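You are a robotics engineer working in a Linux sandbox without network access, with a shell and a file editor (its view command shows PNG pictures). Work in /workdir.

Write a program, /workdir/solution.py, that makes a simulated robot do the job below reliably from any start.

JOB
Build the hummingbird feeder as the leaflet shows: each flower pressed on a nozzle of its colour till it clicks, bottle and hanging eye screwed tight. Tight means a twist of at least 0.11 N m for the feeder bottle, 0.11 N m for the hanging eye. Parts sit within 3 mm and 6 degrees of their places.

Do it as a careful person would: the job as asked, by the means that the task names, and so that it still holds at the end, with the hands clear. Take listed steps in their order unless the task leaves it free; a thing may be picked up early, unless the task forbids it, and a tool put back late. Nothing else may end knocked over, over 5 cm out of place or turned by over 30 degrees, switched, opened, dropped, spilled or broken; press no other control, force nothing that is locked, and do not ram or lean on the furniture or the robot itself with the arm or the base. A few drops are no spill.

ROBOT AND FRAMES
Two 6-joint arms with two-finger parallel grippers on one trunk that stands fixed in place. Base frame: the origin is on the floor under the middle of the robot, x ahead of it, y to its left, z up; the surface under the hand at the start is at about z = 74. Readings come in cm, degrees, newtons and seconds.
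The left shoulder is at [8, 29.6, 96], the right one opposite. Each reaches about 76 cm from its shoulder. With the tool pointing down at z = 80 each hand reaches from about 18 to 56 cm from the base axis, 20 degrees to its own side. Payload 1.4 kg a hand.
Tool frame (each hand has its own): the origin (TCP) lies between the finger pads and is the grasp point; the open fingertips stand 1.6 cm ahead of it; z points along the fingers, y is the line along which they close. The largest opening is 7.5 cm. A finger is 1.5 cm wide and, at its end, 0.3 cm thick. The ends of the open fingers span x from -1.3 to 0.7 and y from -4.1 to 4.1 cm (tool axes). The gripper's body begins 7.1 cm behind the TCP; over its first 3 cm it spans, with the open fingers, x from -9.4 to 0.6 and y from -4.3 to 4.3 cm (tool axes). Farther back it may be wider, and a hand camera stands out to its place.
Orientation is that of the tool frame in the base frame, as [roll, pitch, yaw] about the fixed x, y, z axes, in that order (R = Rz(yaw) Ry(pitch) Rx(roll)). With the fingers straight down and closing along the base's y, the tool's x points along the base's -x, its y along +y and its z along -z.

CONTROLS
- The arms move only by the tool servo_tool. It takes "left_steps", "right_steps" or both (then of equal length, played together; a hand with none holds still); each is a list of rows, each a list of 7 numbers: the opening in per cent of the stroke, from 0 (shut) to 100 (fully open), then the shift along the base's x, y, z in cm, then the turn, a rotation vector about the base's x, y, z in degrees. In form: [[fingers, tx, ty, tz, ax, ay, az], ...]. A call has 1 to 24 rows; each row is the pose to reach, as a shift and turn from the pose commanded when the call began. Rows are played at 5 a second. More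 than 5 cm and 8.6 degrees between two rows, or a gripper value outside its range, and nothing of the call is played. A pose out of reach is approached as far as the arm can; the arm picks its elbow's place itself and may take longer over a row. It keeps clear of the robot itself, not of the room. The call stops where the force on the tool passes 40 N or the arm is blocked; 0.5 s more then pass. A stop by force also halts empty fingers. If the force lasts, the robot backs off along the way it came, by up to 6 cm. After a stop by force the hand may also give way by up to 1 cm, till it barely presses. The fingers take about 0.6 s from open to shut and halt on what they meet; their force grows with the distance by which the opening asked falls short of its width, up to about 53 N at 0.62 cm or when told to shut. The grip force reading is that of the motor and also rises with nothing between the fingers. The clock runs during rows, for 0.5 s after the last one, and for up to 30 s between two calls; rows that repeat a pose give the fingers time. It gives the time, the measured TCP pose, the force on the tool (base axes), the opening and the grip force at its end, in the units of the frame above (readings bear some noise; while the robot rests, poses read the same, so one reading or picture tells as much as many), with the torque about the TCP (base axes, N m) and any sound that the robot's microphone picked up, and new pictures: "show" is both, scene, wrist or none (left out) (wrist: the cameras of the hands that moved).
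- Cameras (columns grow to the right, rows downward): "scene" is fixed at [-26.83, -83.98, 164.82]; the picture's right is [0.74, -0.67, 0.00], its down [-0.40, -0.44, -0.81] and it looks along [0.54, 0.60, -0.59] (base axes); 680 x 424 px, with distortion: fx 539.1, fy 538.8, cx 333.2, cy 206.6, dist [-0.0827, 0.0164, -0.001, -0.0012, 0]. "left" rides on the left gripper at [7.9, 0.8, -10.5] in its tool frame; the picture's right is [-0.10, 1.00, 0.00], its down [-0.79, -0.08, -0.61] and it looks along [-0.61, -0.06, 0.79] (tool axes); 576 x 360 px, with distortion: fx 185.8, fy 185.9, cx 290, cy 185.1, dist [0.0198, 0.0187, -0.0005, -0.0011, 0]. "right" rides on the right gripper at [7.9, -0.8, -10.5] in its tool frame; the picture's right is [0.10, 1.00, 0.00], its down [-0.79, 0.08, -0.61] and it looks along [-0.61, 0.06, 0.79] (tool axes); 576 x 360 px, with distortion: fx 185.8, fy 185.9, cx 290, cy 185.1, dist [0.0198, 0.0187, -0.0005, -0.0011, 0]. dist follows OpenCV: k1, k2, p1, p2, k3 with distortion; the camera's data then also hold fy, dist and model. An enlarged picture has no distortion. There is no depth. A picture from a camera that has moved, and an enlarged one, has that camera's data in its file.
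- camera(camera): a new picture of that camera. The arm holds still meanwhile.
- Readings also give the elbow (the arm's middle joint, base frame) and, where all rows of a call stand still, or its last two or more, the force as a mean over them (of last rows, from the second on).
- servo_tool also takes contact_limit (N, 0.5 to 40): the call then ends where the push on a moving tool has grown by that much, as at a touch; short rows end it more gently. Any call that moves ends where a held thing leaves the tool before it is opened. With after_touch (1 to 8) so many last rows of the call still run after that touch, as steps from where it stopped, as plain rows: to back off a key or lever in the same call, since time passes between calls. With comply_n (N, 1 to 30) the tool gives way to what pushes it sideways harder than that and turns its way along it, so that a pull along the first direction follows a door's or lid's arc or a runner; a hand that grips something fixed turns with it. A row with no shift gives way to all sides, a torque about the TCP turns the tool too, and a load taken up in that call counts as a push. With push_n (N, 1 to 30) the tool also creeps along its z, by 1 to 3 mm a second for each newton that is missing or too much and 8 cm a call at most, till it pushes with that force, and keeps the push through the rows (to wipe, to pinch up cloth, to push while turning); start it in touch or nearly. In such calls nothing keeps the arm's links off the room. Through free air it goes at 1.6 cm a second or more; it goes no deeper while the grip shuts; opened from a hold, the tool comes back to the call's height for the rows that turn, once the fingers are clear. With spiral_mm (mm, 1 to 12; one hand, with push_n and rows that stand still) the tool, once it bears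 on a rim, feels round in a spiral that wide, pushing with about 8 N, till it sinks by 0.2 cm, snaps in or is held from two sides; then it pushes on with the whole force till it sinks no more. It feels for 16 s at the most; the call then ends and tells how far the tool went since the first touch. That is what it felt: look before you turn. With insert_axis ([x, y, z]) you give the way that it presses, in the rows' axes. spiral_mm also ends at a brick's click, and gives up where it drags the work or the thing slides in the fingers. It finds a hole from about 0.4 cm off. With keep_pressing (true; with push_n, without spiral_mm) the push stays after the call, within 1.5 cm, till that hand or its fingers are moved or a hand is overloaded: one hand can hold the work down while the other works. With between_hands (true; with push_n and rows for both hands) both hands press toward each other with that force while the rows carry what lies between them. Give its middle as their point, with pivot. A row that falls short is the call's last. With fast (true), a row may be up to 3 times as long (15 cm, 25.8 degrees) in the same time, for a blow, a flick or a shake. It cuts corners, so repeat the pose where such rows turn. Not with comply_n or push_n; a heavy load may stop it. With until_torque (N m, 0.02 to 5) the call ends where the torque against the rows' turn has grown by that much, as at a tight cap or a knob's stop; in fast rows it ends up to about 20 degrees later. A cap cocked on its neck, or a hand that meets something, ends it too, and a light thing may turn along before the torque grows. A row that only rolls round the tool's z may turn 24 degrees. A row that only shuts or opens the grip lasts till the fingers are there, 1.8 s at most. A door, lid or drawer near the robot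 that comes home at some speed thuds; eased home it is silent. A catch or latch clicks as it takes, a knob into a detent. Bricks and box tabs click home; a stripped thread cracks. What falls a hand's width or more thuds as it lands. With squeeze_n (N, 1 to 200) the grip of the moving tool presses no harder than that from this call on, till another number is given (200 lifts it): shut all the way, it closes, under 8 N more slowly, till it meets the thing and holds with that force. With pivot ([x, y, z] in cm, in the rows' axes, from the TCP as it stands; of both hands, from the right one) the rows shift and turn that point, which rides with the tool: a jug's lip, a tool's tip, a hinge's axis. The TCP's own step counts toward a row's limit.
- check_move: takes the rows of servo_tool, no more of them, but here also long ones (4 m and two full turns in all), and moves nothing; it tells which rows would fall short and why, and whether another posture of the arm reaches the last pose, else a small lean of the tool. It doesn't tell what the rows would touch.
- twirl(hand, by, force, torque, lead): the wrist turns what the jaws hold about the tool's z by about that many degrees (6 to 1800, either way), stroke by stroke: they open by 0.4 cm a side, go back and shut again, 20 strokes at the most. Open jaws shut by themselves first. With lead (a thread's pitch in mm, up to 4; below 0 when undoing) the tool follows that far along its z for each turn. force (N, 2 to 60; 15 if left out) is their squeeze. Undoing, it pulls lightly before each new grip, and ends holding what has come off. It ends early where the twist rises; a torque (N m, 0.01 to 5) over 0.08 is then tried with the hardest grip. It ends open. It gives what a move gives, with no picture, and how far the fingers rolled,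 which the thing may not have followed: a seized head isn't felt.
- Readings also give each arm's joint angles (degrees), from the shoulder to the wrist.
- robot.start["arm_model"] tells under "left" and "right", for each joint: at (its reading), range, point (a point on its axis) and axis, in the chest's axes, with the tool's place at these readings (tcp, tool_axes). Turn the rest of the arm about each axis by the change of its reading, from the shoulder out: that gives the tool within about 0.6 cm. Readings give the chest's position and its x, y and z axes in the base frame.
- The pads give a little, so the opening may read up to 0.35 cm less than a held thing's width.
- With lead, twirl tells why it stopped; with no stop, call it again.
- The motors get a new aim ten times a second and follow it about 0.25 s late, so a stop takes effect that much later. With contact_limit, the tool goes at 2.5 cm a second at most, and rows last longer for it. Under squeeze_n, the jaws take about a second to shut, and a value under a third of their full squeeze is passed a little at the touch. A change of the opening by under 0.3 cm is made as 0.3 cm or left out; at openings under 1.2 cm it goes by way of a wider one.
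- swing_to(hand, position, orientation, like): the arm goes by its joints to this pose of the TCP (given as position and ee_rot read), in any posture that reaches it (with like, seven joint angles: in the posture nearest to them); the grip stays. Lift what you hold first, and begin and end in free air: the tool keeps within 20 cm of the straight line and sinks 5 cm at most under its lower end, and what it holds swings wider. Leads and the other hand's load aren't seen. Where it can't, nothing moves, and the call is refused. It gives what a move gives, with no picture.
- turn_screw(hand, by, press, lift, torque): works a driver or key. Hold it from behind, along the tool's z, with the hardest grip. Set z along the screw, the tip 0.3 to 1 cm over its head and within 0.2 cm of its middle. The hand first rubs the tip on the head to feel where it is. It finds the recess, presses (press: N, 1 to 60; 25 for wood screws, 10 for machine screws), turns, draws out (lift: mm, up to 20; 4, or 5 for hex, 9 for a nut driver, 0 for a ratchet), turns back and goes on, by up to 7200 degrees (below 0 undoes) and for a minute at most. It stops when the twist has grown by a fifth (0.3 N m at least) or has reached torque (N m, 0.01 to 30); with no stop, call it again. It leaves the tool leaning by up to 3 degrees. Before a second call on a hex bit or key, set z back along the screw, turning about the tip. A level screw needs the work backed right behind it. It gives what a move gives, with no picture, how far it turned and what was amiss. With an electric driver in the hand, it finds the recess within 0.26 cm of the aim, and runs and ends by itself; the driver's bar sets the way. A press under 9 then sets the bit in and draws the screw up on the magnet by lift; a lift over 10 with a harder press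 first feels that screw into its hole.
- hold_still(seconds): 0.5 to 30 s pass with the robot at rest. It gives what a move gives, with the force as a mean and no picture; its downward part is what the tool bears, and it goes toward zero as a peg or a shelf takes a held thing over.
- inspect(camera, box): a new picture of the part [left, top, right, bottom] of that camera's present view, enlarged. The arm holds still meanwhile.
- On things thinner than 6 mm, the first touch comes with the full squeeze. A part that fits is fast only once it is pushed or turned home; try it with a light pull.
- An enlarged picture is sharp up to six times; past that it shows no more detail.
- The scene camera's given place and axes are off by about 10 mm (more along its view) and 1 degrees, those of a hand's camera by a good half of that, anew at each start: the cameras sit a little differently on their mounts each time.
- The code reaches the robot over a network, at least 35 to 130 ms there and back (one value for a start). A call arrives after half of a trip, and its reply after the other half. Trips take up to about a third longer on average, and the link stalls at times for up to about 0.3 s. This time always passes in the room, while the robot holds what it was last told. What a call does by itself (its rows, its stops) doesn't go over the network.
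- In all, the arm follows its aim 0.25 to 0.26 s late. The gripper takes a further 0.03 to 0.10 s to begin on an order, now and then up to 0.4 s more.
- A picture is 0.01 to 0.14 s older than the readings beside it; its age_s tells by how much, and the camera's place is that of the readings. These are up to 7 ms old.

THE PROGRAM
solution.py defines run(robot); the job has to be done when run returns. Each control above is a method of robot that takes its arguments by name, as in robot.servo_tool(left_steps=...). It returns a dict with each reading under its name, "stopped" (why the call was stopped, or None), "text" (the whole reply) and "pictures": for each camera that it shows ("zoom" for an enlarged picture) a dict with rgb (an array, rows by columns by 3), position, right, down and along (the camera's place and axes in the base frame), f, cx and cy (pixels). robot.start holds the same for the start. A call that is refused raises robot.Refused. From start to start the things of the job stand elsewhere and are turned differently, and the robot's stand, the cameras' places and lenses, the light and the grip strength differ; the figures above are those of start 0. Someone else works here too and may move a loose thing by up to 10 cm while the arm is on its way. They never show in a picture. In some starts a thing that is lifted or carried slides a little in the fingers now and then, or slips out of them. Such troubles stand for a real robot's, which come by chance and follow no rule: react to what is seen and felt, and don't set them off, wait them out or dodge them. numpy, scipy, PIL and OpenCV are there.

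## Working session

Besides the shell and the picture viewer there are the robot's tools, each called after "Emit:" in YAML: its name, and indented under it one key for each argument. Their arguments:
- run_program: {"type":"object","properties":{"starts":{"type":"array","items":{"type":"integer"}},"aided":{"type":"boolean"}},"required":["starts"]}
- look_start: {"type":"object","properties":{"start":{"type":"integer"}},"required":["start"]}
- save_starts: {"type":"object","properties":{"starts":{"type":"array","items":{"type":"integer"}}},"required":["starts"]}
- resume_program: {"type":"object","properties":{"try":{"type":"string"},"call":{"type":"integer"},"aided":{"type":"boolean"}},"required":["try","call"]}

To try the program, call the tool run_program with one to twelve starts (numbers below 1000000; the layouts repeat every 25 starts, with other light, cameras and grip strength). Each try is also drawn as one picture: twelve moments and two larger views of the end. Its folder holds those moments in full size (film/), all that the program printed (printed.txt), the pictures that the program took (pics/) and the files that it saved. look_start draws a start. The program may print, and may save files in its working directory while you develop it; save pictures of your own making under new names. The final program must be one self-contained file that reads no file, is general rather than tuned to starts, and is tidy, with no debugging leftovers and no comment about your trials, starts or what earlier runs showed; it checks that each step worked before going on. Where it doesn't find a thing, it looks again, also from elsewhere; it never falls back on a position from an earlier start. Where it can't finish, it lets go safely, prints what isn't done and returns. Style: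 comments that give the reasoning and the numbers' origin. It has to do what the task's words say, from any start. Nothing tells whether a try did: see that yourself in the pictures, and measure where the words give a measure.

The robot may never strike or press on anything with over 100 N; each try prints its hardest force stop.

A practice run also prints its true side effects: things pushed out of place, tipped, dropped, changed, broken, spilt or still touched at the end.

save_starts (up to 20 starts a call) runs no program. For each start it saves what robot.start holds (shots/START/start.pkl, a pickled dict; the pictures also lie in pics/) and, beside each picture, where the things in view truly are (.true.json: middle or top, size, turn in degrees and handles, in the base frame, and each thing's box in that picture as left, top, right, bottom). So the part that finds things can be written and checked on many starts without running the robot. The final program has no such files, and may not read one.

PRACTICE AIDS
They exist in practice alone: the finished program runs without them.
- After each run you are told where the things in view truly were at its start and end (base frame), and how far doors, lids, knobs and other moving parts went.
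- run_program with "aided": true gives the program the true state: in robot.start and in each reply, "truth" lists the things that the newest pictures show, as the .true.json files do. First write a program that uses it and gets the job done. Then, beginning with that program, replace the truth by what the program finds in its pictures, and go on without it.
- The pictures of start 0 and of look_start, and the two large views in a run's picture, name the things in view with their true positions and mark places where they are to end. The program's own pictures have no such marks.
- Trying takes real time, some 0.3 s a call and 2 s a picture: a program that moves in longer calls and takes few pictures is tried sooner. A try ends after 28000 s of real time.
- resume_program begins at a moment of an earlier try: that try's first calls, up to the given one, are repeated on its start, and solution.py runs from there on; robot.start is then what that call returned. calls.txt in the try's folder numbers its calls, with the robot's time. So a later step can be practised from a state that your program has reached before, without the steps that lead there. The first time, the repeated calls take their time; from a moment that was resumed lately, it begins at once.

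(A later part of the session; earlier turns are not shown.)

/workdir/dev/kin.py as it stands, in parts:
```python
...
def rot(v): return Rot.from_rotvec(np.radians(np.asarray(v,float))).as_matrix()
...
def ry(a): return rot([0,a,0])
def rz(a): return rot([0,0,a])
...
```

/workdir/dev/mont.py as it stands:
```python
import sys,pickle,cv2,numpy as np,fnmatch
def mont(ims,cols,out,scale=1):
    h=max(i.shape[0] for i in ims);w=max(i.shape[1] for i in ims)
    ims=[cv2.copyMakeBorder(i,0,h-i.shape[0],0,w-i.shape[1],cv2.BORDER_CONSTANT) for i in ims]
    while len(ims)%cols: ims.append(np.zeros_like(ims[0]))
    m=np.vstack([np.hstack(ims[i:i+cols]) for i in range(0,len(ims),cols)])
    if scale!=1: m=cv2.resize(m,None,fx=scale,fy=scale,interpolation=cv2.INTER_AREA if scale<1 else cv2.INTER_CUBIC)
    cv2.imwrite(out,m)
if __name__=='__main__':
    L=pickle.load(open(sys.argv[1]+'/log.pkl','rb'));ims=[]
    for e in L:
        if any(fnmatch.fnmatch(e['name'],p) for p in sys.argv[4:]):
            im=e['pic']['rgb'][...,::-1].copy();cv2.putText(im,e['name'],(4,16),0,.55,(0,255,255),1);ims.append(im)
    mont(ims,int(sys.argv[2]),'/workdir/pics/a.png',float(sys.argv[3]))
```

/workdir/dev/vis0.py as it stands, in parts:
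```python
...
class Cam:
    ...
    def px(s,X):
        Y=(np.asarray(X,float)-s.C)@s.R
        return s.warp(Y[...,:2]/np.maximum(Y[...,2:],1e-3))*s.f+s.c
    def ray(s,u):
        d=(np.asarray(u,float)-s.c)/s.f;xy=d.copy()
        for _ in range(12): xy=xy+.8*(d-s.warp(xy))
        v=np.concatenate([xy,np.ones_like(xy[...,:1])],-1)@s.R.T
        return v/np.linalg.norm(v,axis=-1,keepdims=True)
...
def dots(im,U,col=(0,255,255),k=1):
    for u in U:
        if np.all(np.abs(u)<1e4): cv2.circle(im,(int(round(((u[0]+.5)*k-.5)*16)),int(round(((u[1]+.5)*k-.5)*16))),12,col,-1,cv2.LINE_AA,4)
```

View /workdir/pics/a.png

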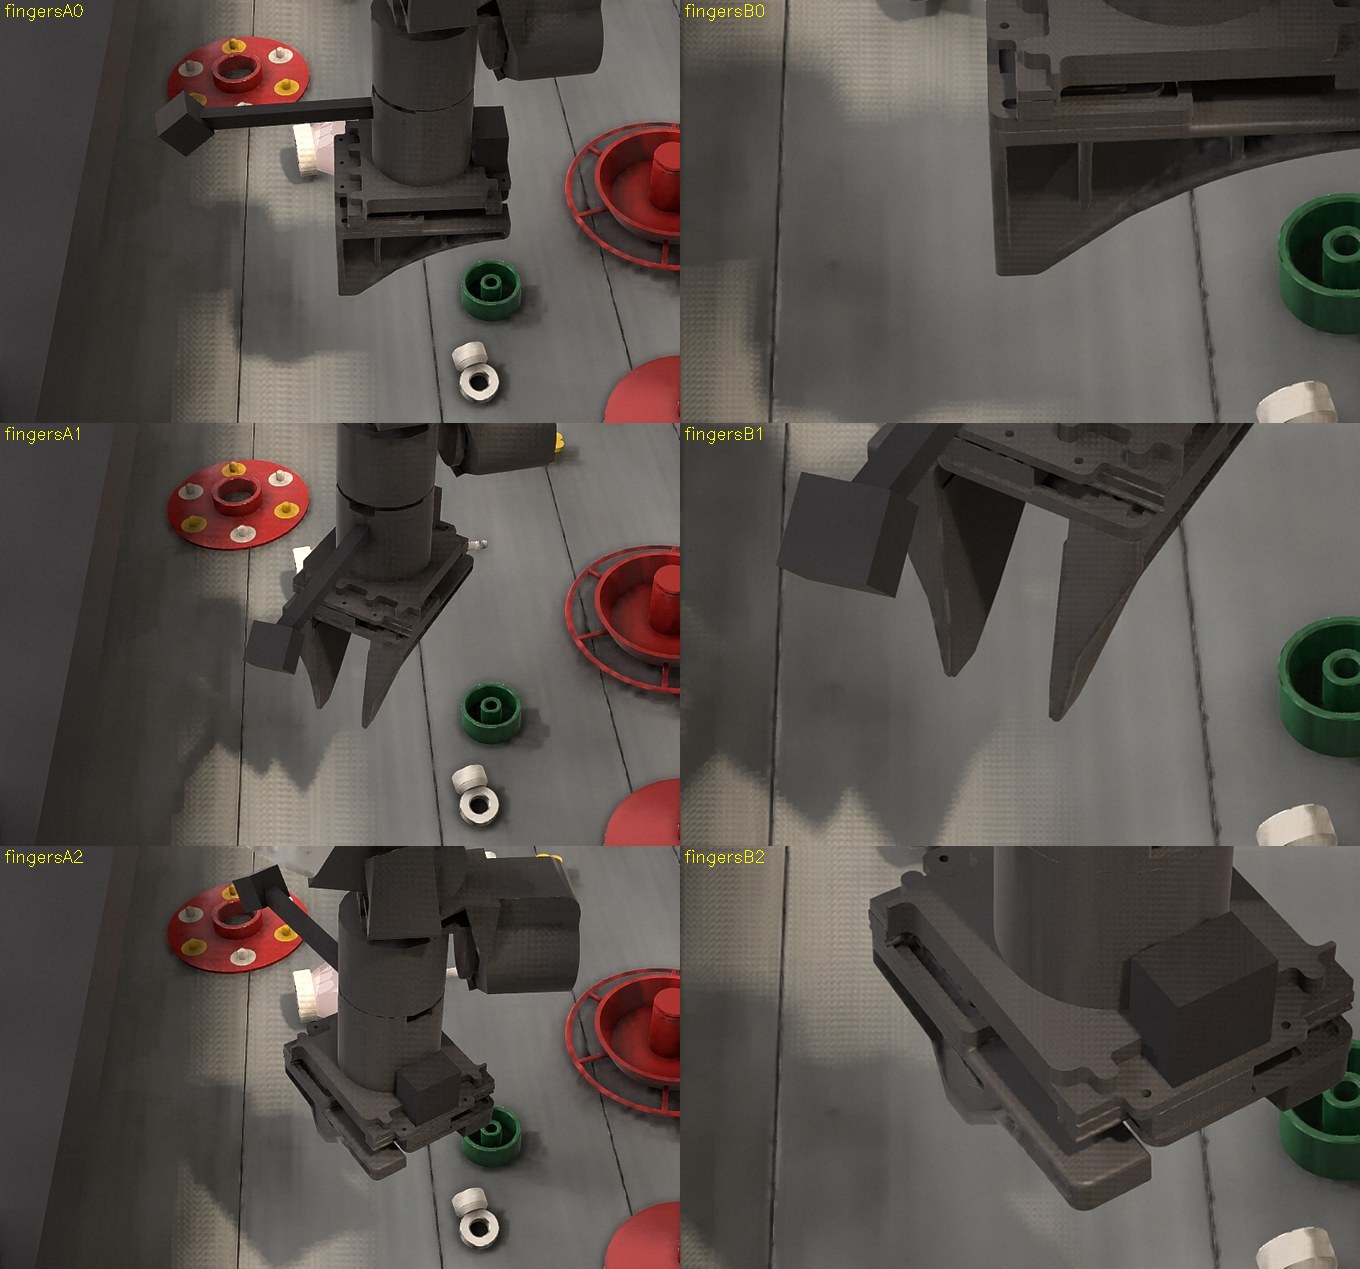

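```bash
cd /workdir/dev; cat > vis1.py <<'EOF'
from vis0 import *
from scipy.ndimage import map_coordinates
TABLE,RED,YELLOW,WHITE,GREEN,PINK,ORANGE=range(7)
# chromaticity (R-G)/sum, ((R+G)/2-B)/sum, log brightness*0.3
TINT=np.array([[0,0,0],[.5,.25,0],[.1,.42,.1],[.01,.02,.18],[-.35,.02,-.15],[.06,.02,.13],[.38,.35,0]])
def pose(p=(0,0,0),R=np.eye(3)):
    T=np.eye(4);T[:3,:3]=R;T[:3,3]=p;return T
def inv(T): return pose(-T[:3,:3].T@T[:3,3],T[:3,:3].T)
def app(T,X): return np.asarray(X,float)@T[:3,:3].T+T[:3,3]
class Lathe:
    def __init__(s,colour,profile,T=np.eye(4)):
        s.colour,s.P,s.T=colour,np.array(profile,float),T
        s.Ti=inv(T);s.mid=app(T,[0,0,(s.P[:,1].min()+s.P[:,1].max())/2]);s.rad=np.hypot(s.P[:,0].max(),np.ptp(s.P[:,1])/2)+.01
    def cast(s,o,d):
        out=np.full(len(d),np.inf)
        v=s.mid-o;near=v@v-(d@v)**2<s.rad**2
        if not near.any(): return out
        o=app(s.Ti,o);d=d[near]@s.T[:3,:3]
        r0,z0=s.P[:-1].T;dr,dz=np.diff(s.P,axis=0).T
        flat=np.abs(dz)<1e-6;k=dr/np.where(flat,1,dz)
        e=r0+k*(o[2]-z0);g=k*d[:,2:]
        dd=(d[:,:2]**2).sum(1)[:,None];od=(d[:,:2]@o[:2])[:,None];oo=o[:2]@o[:2]
        A=dd-g*g;B=od-e*g;C=oo-e*e
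        with np.errstate(all='ignore'):
            q=np.sqrt(B*B-A*C);best=np.full(A.shape,np.inf)
            for t in ((-B-q)/A,(-B+q)/A):
                t=np.where(flat,(z0-o[2])/d[:,2:],t)
                a=np.where(flat,(np.sqrt(oo+t*(2*od+t*dd))-r0)/dr,(o[2]+t*d[:,2:]-z0)/dz)
                best=np.where((a>=0)&(a<=1)&(t>0),np.minimum(best,t),best)
        out[near]=best.min(1);return out
    def contours(s,o,step):
        """points, tangents, and a tag (vertex index + share of next segment)"""
        o=app(s.Ti,o);X=[];D=[];K=[]
        P=s.P
        for i,(r,z) in enumerate(P):
            if r<1e-6 or (i==len(P)-1 and np.allclose(P[0],P[-1])): continue
            n=int(np.clip(2*np.pi*r/step,12,110));t=(np.arange(n)+.37*i)*2*np.pi/n
            X.append(np.c_[r*np.cos(t),r*np.sin(t),np.full(n,z)]);D.append(np.c_[-np.sin(t),np.cos(t),0*t]);K.append(np.full(n,i))
        rho,phi=np.hypot(o[0],o[1]),np.arctan2(o[1],o[0])
        for i,((r0,z0),(r1,z1)) in enumerate(zip(P,P[1:])):
            if abs(z1-z0)<.15: continue
            c=(r0+(r1-r0)/(z1-z0)*(o[2]-z0))/max(rho,1e-6)
            if abs(c)>=1: continue
            n=int(np.clip(np.hypot(r1-r0,z1-z0)/step,1,25));a=(np.arange(n)+.5)/n
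            for t in (phi+np.arccos(c),phi-np.arccos(c)):
                e=np.array([np.cos(t),np.sin(t),0]);p0=e*r0+[0,0,z0];p1=e*r1+[0,0,z1]
                X.append(p0+a[:,None]*(p1-p0));D.append(np.tile((p1-p0)/np.linalg.norm(p1-p0),(n,1)));K.append(i+a)
        return app(s.T,np.vstack(X)),np.vstack(D)@s.T[:3,:3].T,np.concatenate(K)
def cast(bodies,o,d):
    t=np.full(len(d),np.inf);c=np.zeros(len(d),int)
    for shape,T in bodies:
        ol=app(inv(T),o);dl=d@T[:3,:3]
        for l in shape:
            k=l.cast(ol,dl);m=k<t;t[m]=k[m];c[m]=l.colour
    return t,c
def features(cam):
    if 'feat' not in cam.pic:
        im=cv2.GaussianBlur(cam.rgb.astype(np.float32),(0,0),.7)
        S=im.sum(2)+12
        F=np.dstack([(im[...,0]-im[...,1])/S,((im[...,0]+im[...,1])/2-im[...,2])/S,.3*np.log(S)])
        F=cv2.GaussianBlur(F,(0,0),.7)
        cam.pic['feat']=F
    return cam.pic['feat']
def outline(cam,bodies,i,gap=5):
    shape,T=bodies[i];o=app(inv(T),cam.C)
    step=gap*np.linalg.norm(o)/cam.f[0]
    parts=[l.contours(o,step) for l in shape]
    X,D,K=[np.concatenate(a) for a in zip(*parts)];Li=np.concatenate([np.full(len(p[0]),j) for j,p in enumerate(parts)])
    W=app(T,X);u=cam.px(W);H,Wd=cam.rgb.shape[:2]
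    Y=(W-cam.C)@cam.R
    m=(u[:,0]>3)&(u[:,0]<Wd-4)&(u[:,1]>3)&(u[:,1]<H-4)&(Y[:,2]>.4*np.linalg.norm(Y,axis=1))
    if 'hidden' in cam.pic: m[m]=~cam.pic['hidden'][u[m,1].astype(int),u[m,0].astype(int)]
    X,D,K,Li,W,u=X[m],D[m],K[m],Li[m],W[m],u[m]
    t=cam.px(W+.01*D@T[:3,:3].T)-u;t/=np.linalg.norm(t,axis=1,keepdims=True)+1e-9;n=np.c_[t[:,1],-t[:,0]]
    v=W-cam.C;dist=np.linalg.norm(v,axis=1,keepdims=True);v/=dist
    side=(cam.ray(u+.25*n)-cam.ray(u))
    ta,ca=cast(bodies,cam.C,v-side);tb,cb=cast(bodies,cam.C,v+side)
    m=(ca!=cb)&(np.minimum(ta,tb)>dist[:,0]-.35)&(np.minimum(ta,tb)<dist[:,0]+.35)
    return dict(X=X[m],u=u[m],n=n[m],a=ca[m],b=cb[m],K=K[m],L=Li[m])
def sample(F,U):
    return cv2.remap(F,U[...,0].astype(np.float32),U[...,1].astype(np.float32),cv2.INTER_LINEAR,borderMode=cv2.BORDER_REPLICATE)
def search(cam,e,reach):
    if not len(e['u']): e['at']=e['u'];e['w']=np.zeros(0);return e
    s=np.arange(-reach-1.5,reach+1.6,.5)
    P=sample(features(cam),e['u'][:,None]+s[:,None]*e['n'][:,None])
    d=TINT[e['b']]-TINT[e['a']];d/=(d*d).sum(1,keepdims=True)
    v=np.einsum('nsk,nk->ns',P,d);g=v[:,4:]-v[:,:-4];s=s[2:-2]
    peak=(g[:,1:-1]>=g[:,:-2])&(g[:,1:-1]>g[:,2:])
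    sc=np.where(peak,np.tanh(g[:,1:-1]/.3)*(1-.5*(s[1:-1]/(reach+.5))**2),0)
    k=sc.argmax(1)+1;r=np.arange(len(k));a,b,c=g[r,k-1],g[r,k],g[r,k+1]
    off=s[k]+.5*np.clip(.5*(a-c)/np.minimum(a-2*b+c,-1e-6),-1,1)
    e['at']=e['u']+off[:,None]*e['n'];e['w']=np.where(sc.max(1)>0,np.clip((b-.05)/.12,0,1),0);return e
def solve(res,x,scale,iters=4,prior=None):
    """res(x)->(r,w); Cauchy weights; prior: sigma of x round 0"""
    for _ in range(iters):
        r,w=res(x);J=np.array([(res(x+1e-3*k)[0]-r)/1e-3 for k in np.eye(len(x))]).T
        w=w/(1+(r/scale)**2)**2
        H=J.T@(J*w[:,None])+np.diag(1/prior**2);x=x-np.linalg.solve(H,J.T@(w*r)+x/prior**2)
    return x,H
def step(x): return pose(x[:3],rot(x[3:6]))
def cyl(c,r,z0,z1,T=np.eye(4)): return Lathe(c,[(0,z0),(r,z0),(r,z1),(0,z1)],T)
def ring(r,z,a,n=8): return [(r+a*np.cos(t),z+a*np.sin(t)) for t in np.linspace(0,2*np.pi,n+1)]
def draw(cam,es,k=1):
    im=cv2.resize(cam.rgb[...,::-1],None,fx=k,fy=k,interpolation=cv2.INTER_CUBIC)
    for e in es:
        if 'at' in e:
            r=np.abs(((e['at']-e['u'])*e['n']).sum(1));ok=(e['w']>.3)&(r<1)
            dots(im,e['u'][ok],(0,255,0),k);dots(im,e['u'][~ok],(255,0,255),k)
        else: dots(im,e['u'],(0,255,255),k)
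    return im
EOF
cat > shapes0.py <<'EOF'
from vis1 import *
DIM=dict(
basin=dict(ring_r=8.42,ring_z=1.5,ring_a=.22,rim_r=6.2,rim_z=2.8,foot_r=4.9,post_r=1.55,post_z=5.4),
cover=dict(r=6.45,t=.3,collar=2.25,bore=1.8,h=1.8,noz=4.8,disc=1.1,disc_z=.35,pin=.36,pin_z=1.0,pin_top=1.25,pin_tr=.22),
hood=dict(r=6.2,t=.2,hub=1.38,hub_z=2.1,h=3.4),
cup=dict(r=2.2,h=2.0),
flower=dict(body=1.0,z0=1.3,z1=1.9,at=.95,petal=.68,knob=.35,h=2.1),
bottle=dict(cap=2.2,cap_z=1.5,neck=1.8,r=2.8,z0=3.2,z1=10.3,top_r=1.2,top_z=12.,stem=.38,h=16.6),
eye=dict(nut=1.2,nut_z=1.15,neck=.8,neck_z=1.5,r=1.3,hole=.6,t=.5,z=2.7))
def make(name,D=None,colour=YELLOW):
    d=type('D',(),D or DIM[name])
    if name=='basin':
        return [Lathe(RED,[(0,0),(d.foot_r,0),(d.rim_r,d.rim_z),(d.rim_r-.4,d.rim_z),(d.foot_r-.3,.3),(d.post_r,.3),(d.post_r,d.post_z),(0,d.post_z)]),Lathe(RED,ring(d.ring_r,d.ring_z,d.ring_a))]
    if name=='cover':
        s=[Lathe(RED,[(d.bore,0),(d.r,0),(d.r,d.t),(d.collar,d.t),(d.collar,d.h),(d.bore,d.h),(d.bore,0)])]
        for k in range(6):
            s.append(Lathe((YELLOW,WHITE)[k%2],[(d.disc,d.disc_z),(d.pin,d.disc_z),(d.pin,d.pin_z),(d.pin_tr,d.pin_top),(0,d.pin_top)],pose(rz(60*k)@[d.noz,0,0])))
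        return s
    if name=='hood': return [Lathe(RED,[(0,d.hub_z-.3),(d.r,0),(d.r,d.t),(d.hub,d.hub_z),(d.hub,d.h),(0,d.h)])]
    if name=='cup': return [cyl(GREEN,d.r,0,d.h)]
    if name=='flower':
        return [cyl(colour,d.body,0,d.z1-.01),cyl(ORANGE,d.knob,d.z1,d.h)]+[cyl(colour,d.petal,d.z0,d.z1,pose(rz(72*k)@[d.at,0,0])) for k in range(5)]
    if name=='bottle':
        return [cyl(WHITE,d.cap,0,d.cap_z),Lathe(PINK,[(d.neck,d.cap_z),(d.r,d.z0),(d.r,d.z1),(d.top_r,d.top_z),(0,d.top_z)]),cyl(WHITE,d.stem,d.top_z,d.h)]
    if name=='eye':
        return [Lathe(WHITE,[(0,0),(d.nut,0),(d.nut,d.nut_z),(d.neck,d.neck_z),(0,d.neck_z)]),Lathe(WHITE,[(d.hole,-d.t),(d.r,-d.t),(d.r,d.t),(d.hole,d.t),(d.hole,-d.t)],pose([0,0,d.z],ry(90)))]
def body(t,D=None):
    n=t['name'].split()[-1]
    if n not in DIM: return None
    R=rz(t['yaw'])@ry(t['tilt'])
    return n,make(n,D,WHITE if 'white' in t['name'] else YELLOW),pose(np.array(t['centre'])-R@[0,0,t['size'][2]/2],R)
EOF
cat > a3.py <<'EOF'
import pickle,time
from shapes0 import *
from mont import mont
np.set_printoptions(precision=2,suppress=True,linewidth=200)
def shift_fit(cam,B,i,reach=30):
    e=outline(cam,B,i,8);F=features(cam);d=TINT[e['b']]-TINT[e['a']];d/=(d*d).sum(1,keepdims=True)
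    g=np.stack(np.meshgrid(np.arange(-reach,reach+1,2),np.arange(-reach,reach+1,2)),-1).reshape(-1,2)
    U=e['u'][:,None]+g
    v=np.einsum('nsk,nk->ns',sample(F,U+2.5*e['n'][:,None])-sample(F,U-2.5*e['n'][:,None]),d)
    return g[np.tanh(v/.5).mean(0).argmax()]
def fit_body(cam,B,i,reaches=(8,5,3,2),prior=np.array([3,3,3,5,5,10.])):
    shape,T0=B[i];x=np.zeros(6)
    for reach in reaches:
        B[i]=(shape,T0@step(x));e=search(cam,outline(cam,B,i),reach)
        x,H=solve(lambda x:(((cam.px(app(T0@step(x),e['X']))-e['at'])*e['n']).sum(1),e['w']),x,reach/2,prior=prior)
    B[i]=(shape,T0@step(x));return search(cam,outline(cam,B,i),2),x
if __name__=='__main__':
  ims=[];views=[]
  for run in ('005_start3','005_start6','005_start10','004_start3'):
    L=pickle.load(open(f'../runs/{run}/log.pkl','rb'));truth=L[0]['truth']
    for en in L:
        if en['name'][:2] not in('s_','z0','z1'): continue
        if run[:3]=='004' and en['name'][:2]=='s_' and 'flower' not in en['name']: continue
        n=en['name'].split('_')[1]
        if n not in DIM: continue
        cam=Cam(en['pic']);bs=[body(t) for t in truth if body(t)]
        c=[b for b in bs if b[0]==n];b=min(c,key=lambda b:np.linalg.norm(cam.px(b[2][:3,3])-[320,200]))
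        B=[b[1:]];t0=time.time()
        g=shift_fit(cam,B,0,100);T=B[0][1].copy();p=T[:3,3].copy();T[:3,3]=cam.C+cam.ray(cam.px(p)+g)*np.linalg.norm(p-cam.C);B[0]=(B[0][0],T)
        e,x=fit_body(cam,B,0,(14,10,6,4,2));r=((e['at']-e['u'])*e['n']).sum(1)
        print(run,en['name'],g,x,len(r),round(np.mean((abs(r)<1)&(e['w']>.3)),2),round(time.time()-t0,2))
        views.append((n,b[1][0].colour,en['pic'],B[0][1]));ims.append((n,draw(cam,[e])))
  pickle.dump(views,open('views.pkl','wb'))
  mont([i for n,i in ims if n in('basin','cover','eye')][:12],3,'../pics/a.png',.75)
EOF
python3 a3.py
```

```text
005_start3 s_basin [-20  -2] [ 3.33 -2.13 -3.55  4.29  5.65  3.69] 336 0.07 0.28
005_start3 s_cover [ 12 -26] [ 0.38  0.02 -0.26  0.81 -0.41 -1.38] 368 0.64 0.15
005_start3 s_hood [-44 -20] [ 0.24 -0.6  -0.75  0.51 -0.63 -0.01] 116 0.98 0.06
005_start3 s_cup [-22 -24] [ 0.09 -0.05 -0.05 -2.76 -5.05 -3.59] 107 0.51 0.05
005_start3 s_bottle [  0 -22] [ 1.4   1.76  0.1   2.55 -0.16 -2.19] 249 0.71 0.09
005_start3 s_eye [-38  -8] [  0.71   0.62   0.29   3.58  -4.99 -12.22] 104 0.37 0.05
005_start6 s_basin [26 50] [-0.06  0.29  2.26  5.22  0.78 -3.11] 278 0.15 0.18
005_start6 s_cover [22 58] [-0.29  0.67  2.31  1.27  1.92  0.9 ] 341 0.61 0.14
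005_start6 s_hood [26 38] [ 0.13 -0.41  1.09  1.01 -0.37 -0.  ] 122 1.0 0.06
005_start6 s_cup [22 38] [-0.66 -0.51 -1.86 -1.59 -4.79 -9.31] 61 0.11 0.04
005_start6 s_bottle [34 40] [ 0.32 -0.21 -0.04 -1.3  -2.21 -1.72] 209 0.76 0.09
005_start6 s_eye [42 66] [ -2.44   0.72  -1.19   0.66 -11.98   2.34] 92 0.34 0.05
005_start10 s_basin [-62  20] [-2.21  2.3  -2.25 -0.02  0.18  2.96] 336 0.19 0.18
005_start10 s_cover [-66  10] [-2.67  0.52  1.79  0.16  0.38  0.79] 362 0.72 0.14
005_start10 s_hood [-64  10] [ 1.61 -0.77  1.42 -0.3  -0.48  0.08] 116 1.0 0.06
005_start10 s_cup [-66  12] [ 0.14  2.26 -2.31 -3.6  -1.54  7.8 ] 95 0.46 0.04
005_start10 s_bottle [-56  12] [ 1.14  0.57  0.61  0.02 -1.53 14.46] 248 0.57 0.09
005_start10 s_eye [-14  -8] [ 0.39 -0.26 -0.19  0.75  0.2   2.14] 85 0.13 0.04
004_start3 s_flower [ 0 -4] [  0.39  -0.37   0.08  -8.94 -12.18 -14.96] 76 0.51 0.05
004_start3 s_flower [ 4 -8] [  0.04   0.06   0.43 -10.88  -9.17 -18.26] 80 0.51 0.05
004_start3 s_flower [ 12 -20] [ -1.9    1.18   1.52   0.97  -1.17 -18.63] 74 0.51 0.05
004_start3 s_flower [  8 -12] [  0.03   0.45  -0.18  12.93   1.62 -19.33] 74 0.46 0.05
004_start3 s_flower [0 0] [ -0.41   0.39  -0.02   6.33   9.68 -18.74] 71 0.42 0.05
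004_start3 s_flower [ 4 -2] [ -0.22   0.38  -0.18   3.52   4.59 -16.31] 74 0.46 0.05
004_start3 z0_basin [ 4 46] [-0.45 -0.1  -0.3  -1.47  0.95 -1.47] 281 0.34 0.19
004_start3 z0_hood [-28  42] [-0.29 -0.25 -0.   -1.5   4.51 -0.51] 128 0.49 0.06
004_start3 z1_hood [-26  32] [-0.3  -0.18 -0.14 -0.63  3.44 -0.  ] 117 1.0 0.05
004_start3 z0_cup [-12 100] [ 0.06 -0.15  0.57  3.46  0.49  0.04] 98 0.77 0.06
004_start3 z1_cup [-14  76] [ 0.08 -0.15 -0.    0.19 -0.69  6.58] 131 0.76 0.05
004_start3 z0_eye [-70  92] [-0.97 -0.36 -0.38 -2.25  5.16  0.78] 101 0.08 0.06
004_start3 z1_eye [-60  28] [  0.25   0.09  -0.04   1.76 -13.11  16.83] 152 0.3 0.06
004_start3 z0_bottle [12 42] [-1.96 -2.36 -1.24 -7.55  3.08 -0.11] 228 0.06 0.08
004_start3 z1_bottle [22 28] [ 0.48  0.32  0.46 -0.55 -3.54 -3.11] 203 0.45 0.08
004_start3 z1_cover [-6  0] [ 0.2   0.2   0.32  1.51 -0.79  0.11] 333 0.54 0.13
004_start3 z0_flower [ 8 22] [ -0.27  -0.34   0.34  -0.13   0.25 -17.79] 187 0.42 0.08
```

View /workdir/pics/a.png

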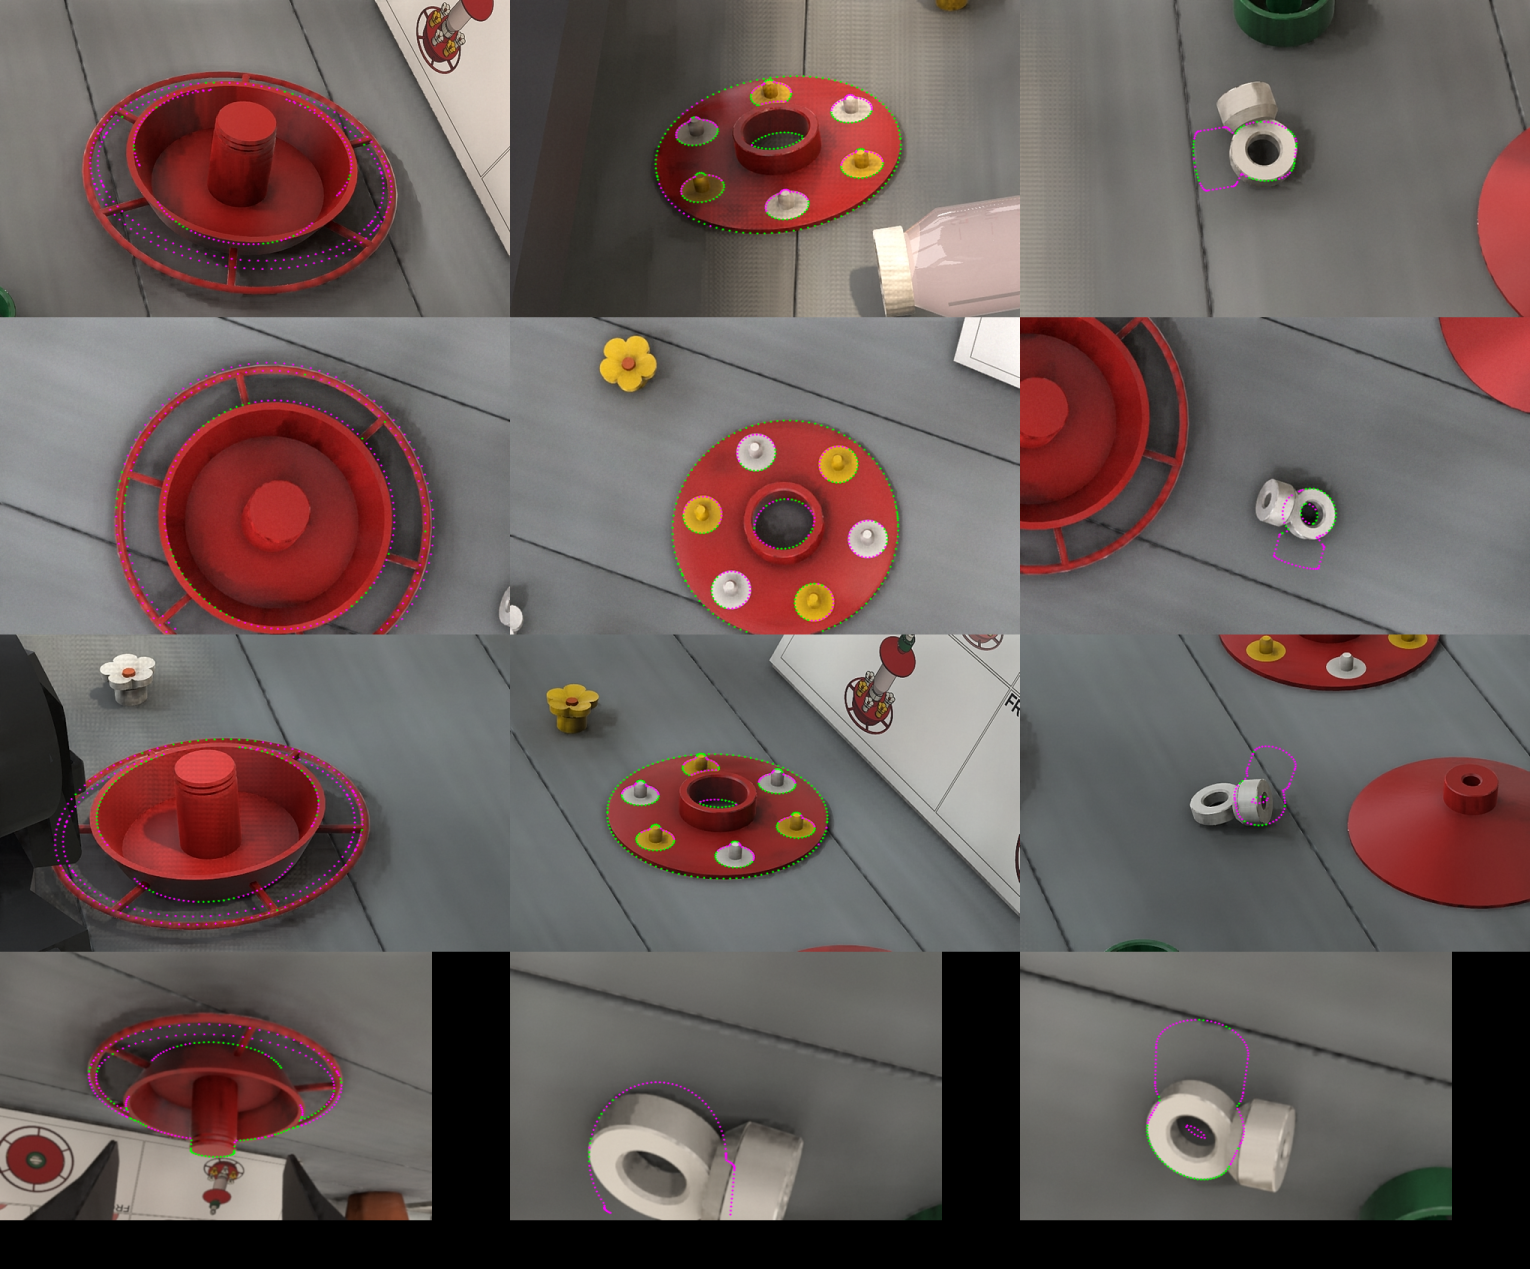

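```bash
cd /workdir/dev; sed -i "s/    R=rz(t\['yaw'\])@ry(t\['tilt'\])/    R=rz(t['yaw']-(90 if n=='eye' else 18 if n=='flower' else 0))@ry(t['tilt'])/" shapes0.py; cat > a4.py <<'EOF'
from a3 import *
ims=[]
for run,nm in (('005_start3','s_basin'),('005_start6','s_basin'),('005_start10','s_basin'),('004_start3','z0_basin')):
    L=pickle.load(open(f'../runs/{run}/log.pkl','rb'));truth=L[0]['truth']
    en=[e for e in L if e['name']==nm][0];cam=Cam(en['pic']);B=[body(truth[0])[1:]]
    g=shift_fit(cam,B,0,100);T=B[0][1].copy();p=T[:3,3].copy();T[:3,3]=cam.C+cam.ray(cam.px(p)+g)*np.linalg.norm(p-cam.C);B[0]=(B[0][0],T)
    e=outline(cam,B,0);im=draw(cam,[e]);dots(im,e['u']+3*e['n']*np.where(e['a']==RED,-1,1)[:,None],(255,0,0));ims.append(im)
mont(ims,2,'../pics/a.png')
EOF
python3 a4.py
```

```text
(no output)
```

View /workdir/pics/a.png

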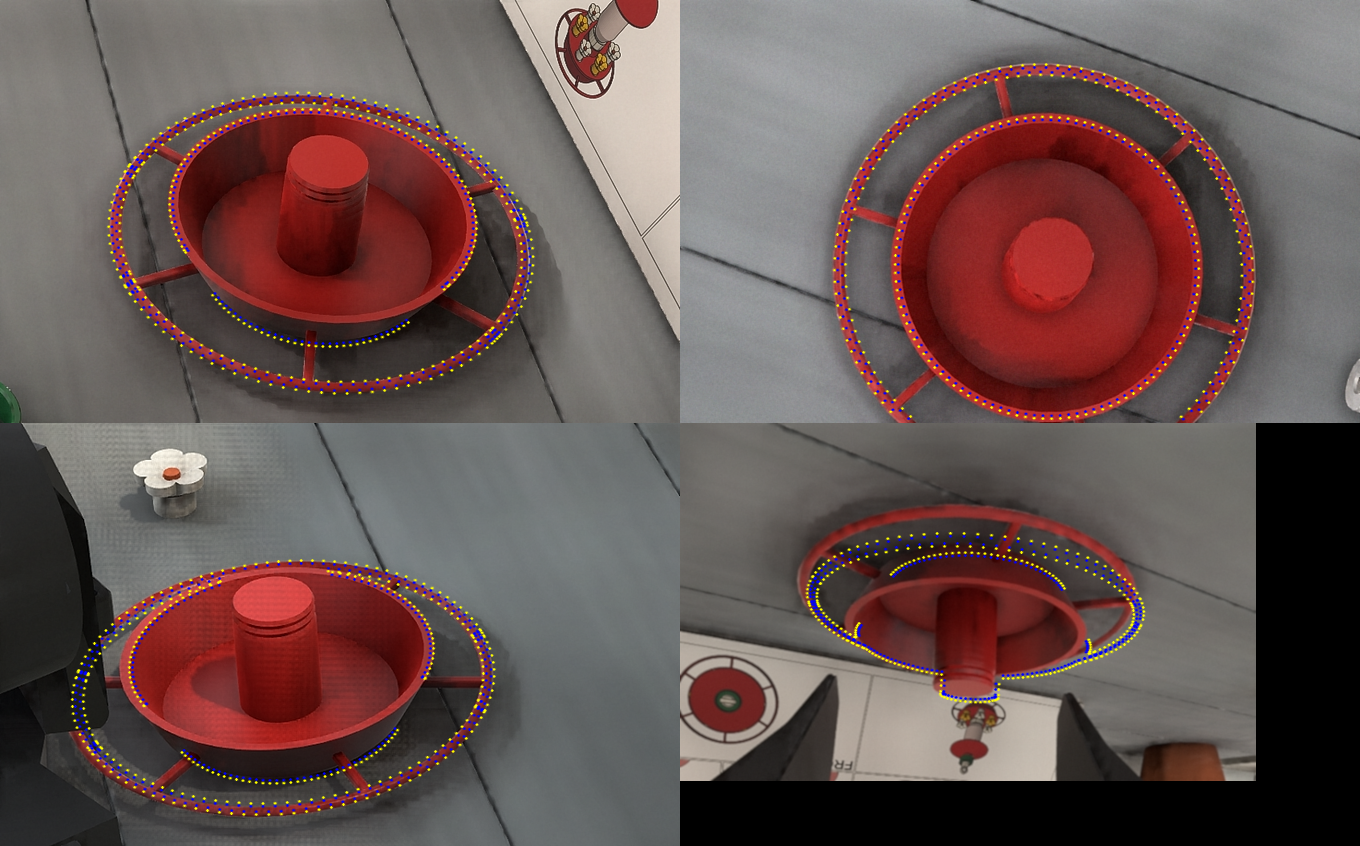

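```bash
cd /workdir/dev; sed -i "s/e,x=fit_body(cam,B,0,(14,10,6,4,2))/e,x=fit_body(cam,B,0,(20,14,10,6,4,2),np.array([1,1,1,2,2,2 if n in('cover','flower','eye') else 1e-3]))/" a3.py; sed -i "s/if n in('basin','cover','eye')\]\[:12\]/if n in('basin','flower','eye','cup','bottle')][7:]/; s/,3,'..\/pics\/a.png',.75/,4,'..\/pics\/a.png',.6/" a3.py; python3 a3.py
```

```text
005_start3 s_basin [-20  -2] [ 1.06 -0.6  -1.2   0.34 -1.1  -0.  ] 364 0.52 0.26
005_start3 s_cover [ 12 -26] [ 0.37  0.02 -0.25  0.81 -0.4  -1.37] 368 0.65 0.15
005_start3 s_hood [-44 -20] [ 0.24 -0.59 -0.75  0.52 -0.63  0.  ] 116 0.98 0.06
005_start3 s_cup [-22 -24] [-1.97  0.05 -2.6  -3.87 -6.41  0.  ] 103 0.47 0.05
005_start3 s_bottle [  0 -22] [ 1.49  1.86  0.11  2.62 -0.27 -0.  ] 251 0.69 0.09
005_start3 s_eye [-26 -30] [ 1.43  0.36 -0.54  0.27  1.15  0.11] 117 0.61 0.05
005_start6 s_basin [26 50] [-0.04  0.12  0.49 -0.56 -1.64 -0.  ] 268 0.66 0.15
005_start6 s_cover [22 58] [-0.28  0.65  2.25  1.12  1.85  0.88] 341 0.59 0.14
005_start6 s_hood [26 38] [ 0.13 -0.41  1.09  1.02 -0.36 -0.  ] 122 1.0 0.06
005_start6 s_cup [22 38] [-1.15 -0.84 -3.18 -2.66  2.49  0.  ] 60 0.42 0.04
005_start6 s_bottle [34 40] [ 0.32 -0.21 -0.04 -1.27 -2.    0.  ] 209 0.76 0.08
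005_start6 s_eye [32 44] [-0.05 -0.05 -0.06  0.74 -0.75 -0.02] 86 0.69 0.05
005_start10 s_basin [-62  20] [ 0.99 -1.58  1.3  -0.85  0.04  0.  ] 331 0.37 0.15
005_start10 s_cover [-66  10] [-2.52  0.49  1.69  0.15  0.31  0.78] 362 0.7 0.15
005_start10 s_hood [-64  10] [ 1.58 -0.75  1.39 -0.29 -0.45 -0.  ] 117 1.0 0.06
005_start10 s_cup [-66  12] [ 0.02  0.16 -0.46 -5.8   2.38  0.  ] 96 0.54 0.04
005_start10 s_bottle [-56  12] [ 0.24  0.08 -0.03  0.33 -1.67  0.  ] 251 0.75 0.09
005_start10 s_eye [-66  12] [-0.08  0.04 -0.06  0.09  0.67  2.93] 81 0.75 0.04
004_start3 s_flower [  0 -10] [-0.29  0.15  0.3   0.99  0.98 -1.31] 77 0.45 0.05
004_start3 s_flower [  4 -14] [-0.57  0.63  0.62  0.17 -0.16 -1.08] 79 0.48 0.05
004_start3 s_flower [ 12 -20] [-0.1   0.03  0.11  0.47  0.79 -1.71] 76 0.46 0.05
004_start3 s_flower [  8 -12] [ 0.06 -0.35  0.3  -1.43  0.45 -1.28] 75 0.52 0.05
004_start3 s_flower [ 0 -6] [-0.27  0.16 -0.19 -0.34 -1.07 -1.5 ] 77 0.53 0.05
004_start3 s_flower [ 4 -4] [ 0.33 -0.21  0.26 -1.12 -0.38 -1.22] 75 0.6 0.05
004_start3 z0_basin [ 4 46] [-0.4  -0.17 -0.52 -3.91  0.49  0.  ] 284 0.44 0.16
004_start3 z0_hood [-28  42] [-0.05 -0.07  0.2  -0.75  3.7   0.  ] 131 0.82 0.06
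004_start3 z1_hood [-26  32] [-0.3  -0.18 -0.14 -0.64  3.41  0.  ] 117 1.0 0.05
004_start3 z0_cup [-12 100] [ 0.06 -0.16  0.57  3.21  0.36  0.  ] 98 0.78 0.06
004_start3 z1_cup [-14  76] [ 0.06 -0.11 -0.04  0.5  -0.44  0.  ] 129 0.74 0.05
004_start3 z0_eye [-54 100] [ 0.    0.18  0.03 -1.61 -1.41 -0.17] 132 0.71 0.07
004_start3 z1_eye [-28  58] [ 0.23  0.22  0.16 -2.7  -0.36  3.55] 164 0.53 0.06
004_start3 z0_bottle [12 42] [-0.01  0.67  0.86  1.19 -4.64 -0.  ] 210 0.71 0.08
004_start3 z1_bottle [22 28] [ 0.52  0.37  1.23 -0.07 -4.57 -0.  ] 204 0.79 0.08
004_start3 z1_cover [-6  0] [ 0.2   0.2   0.32  1.51 -0.78  0.11] 333 0.54 0.13
004_start3 z0_flower [ 6 24] [-0.08 -0.22  0.19 -2.75  0.93 -0.87] 190 0.38 0.08
```

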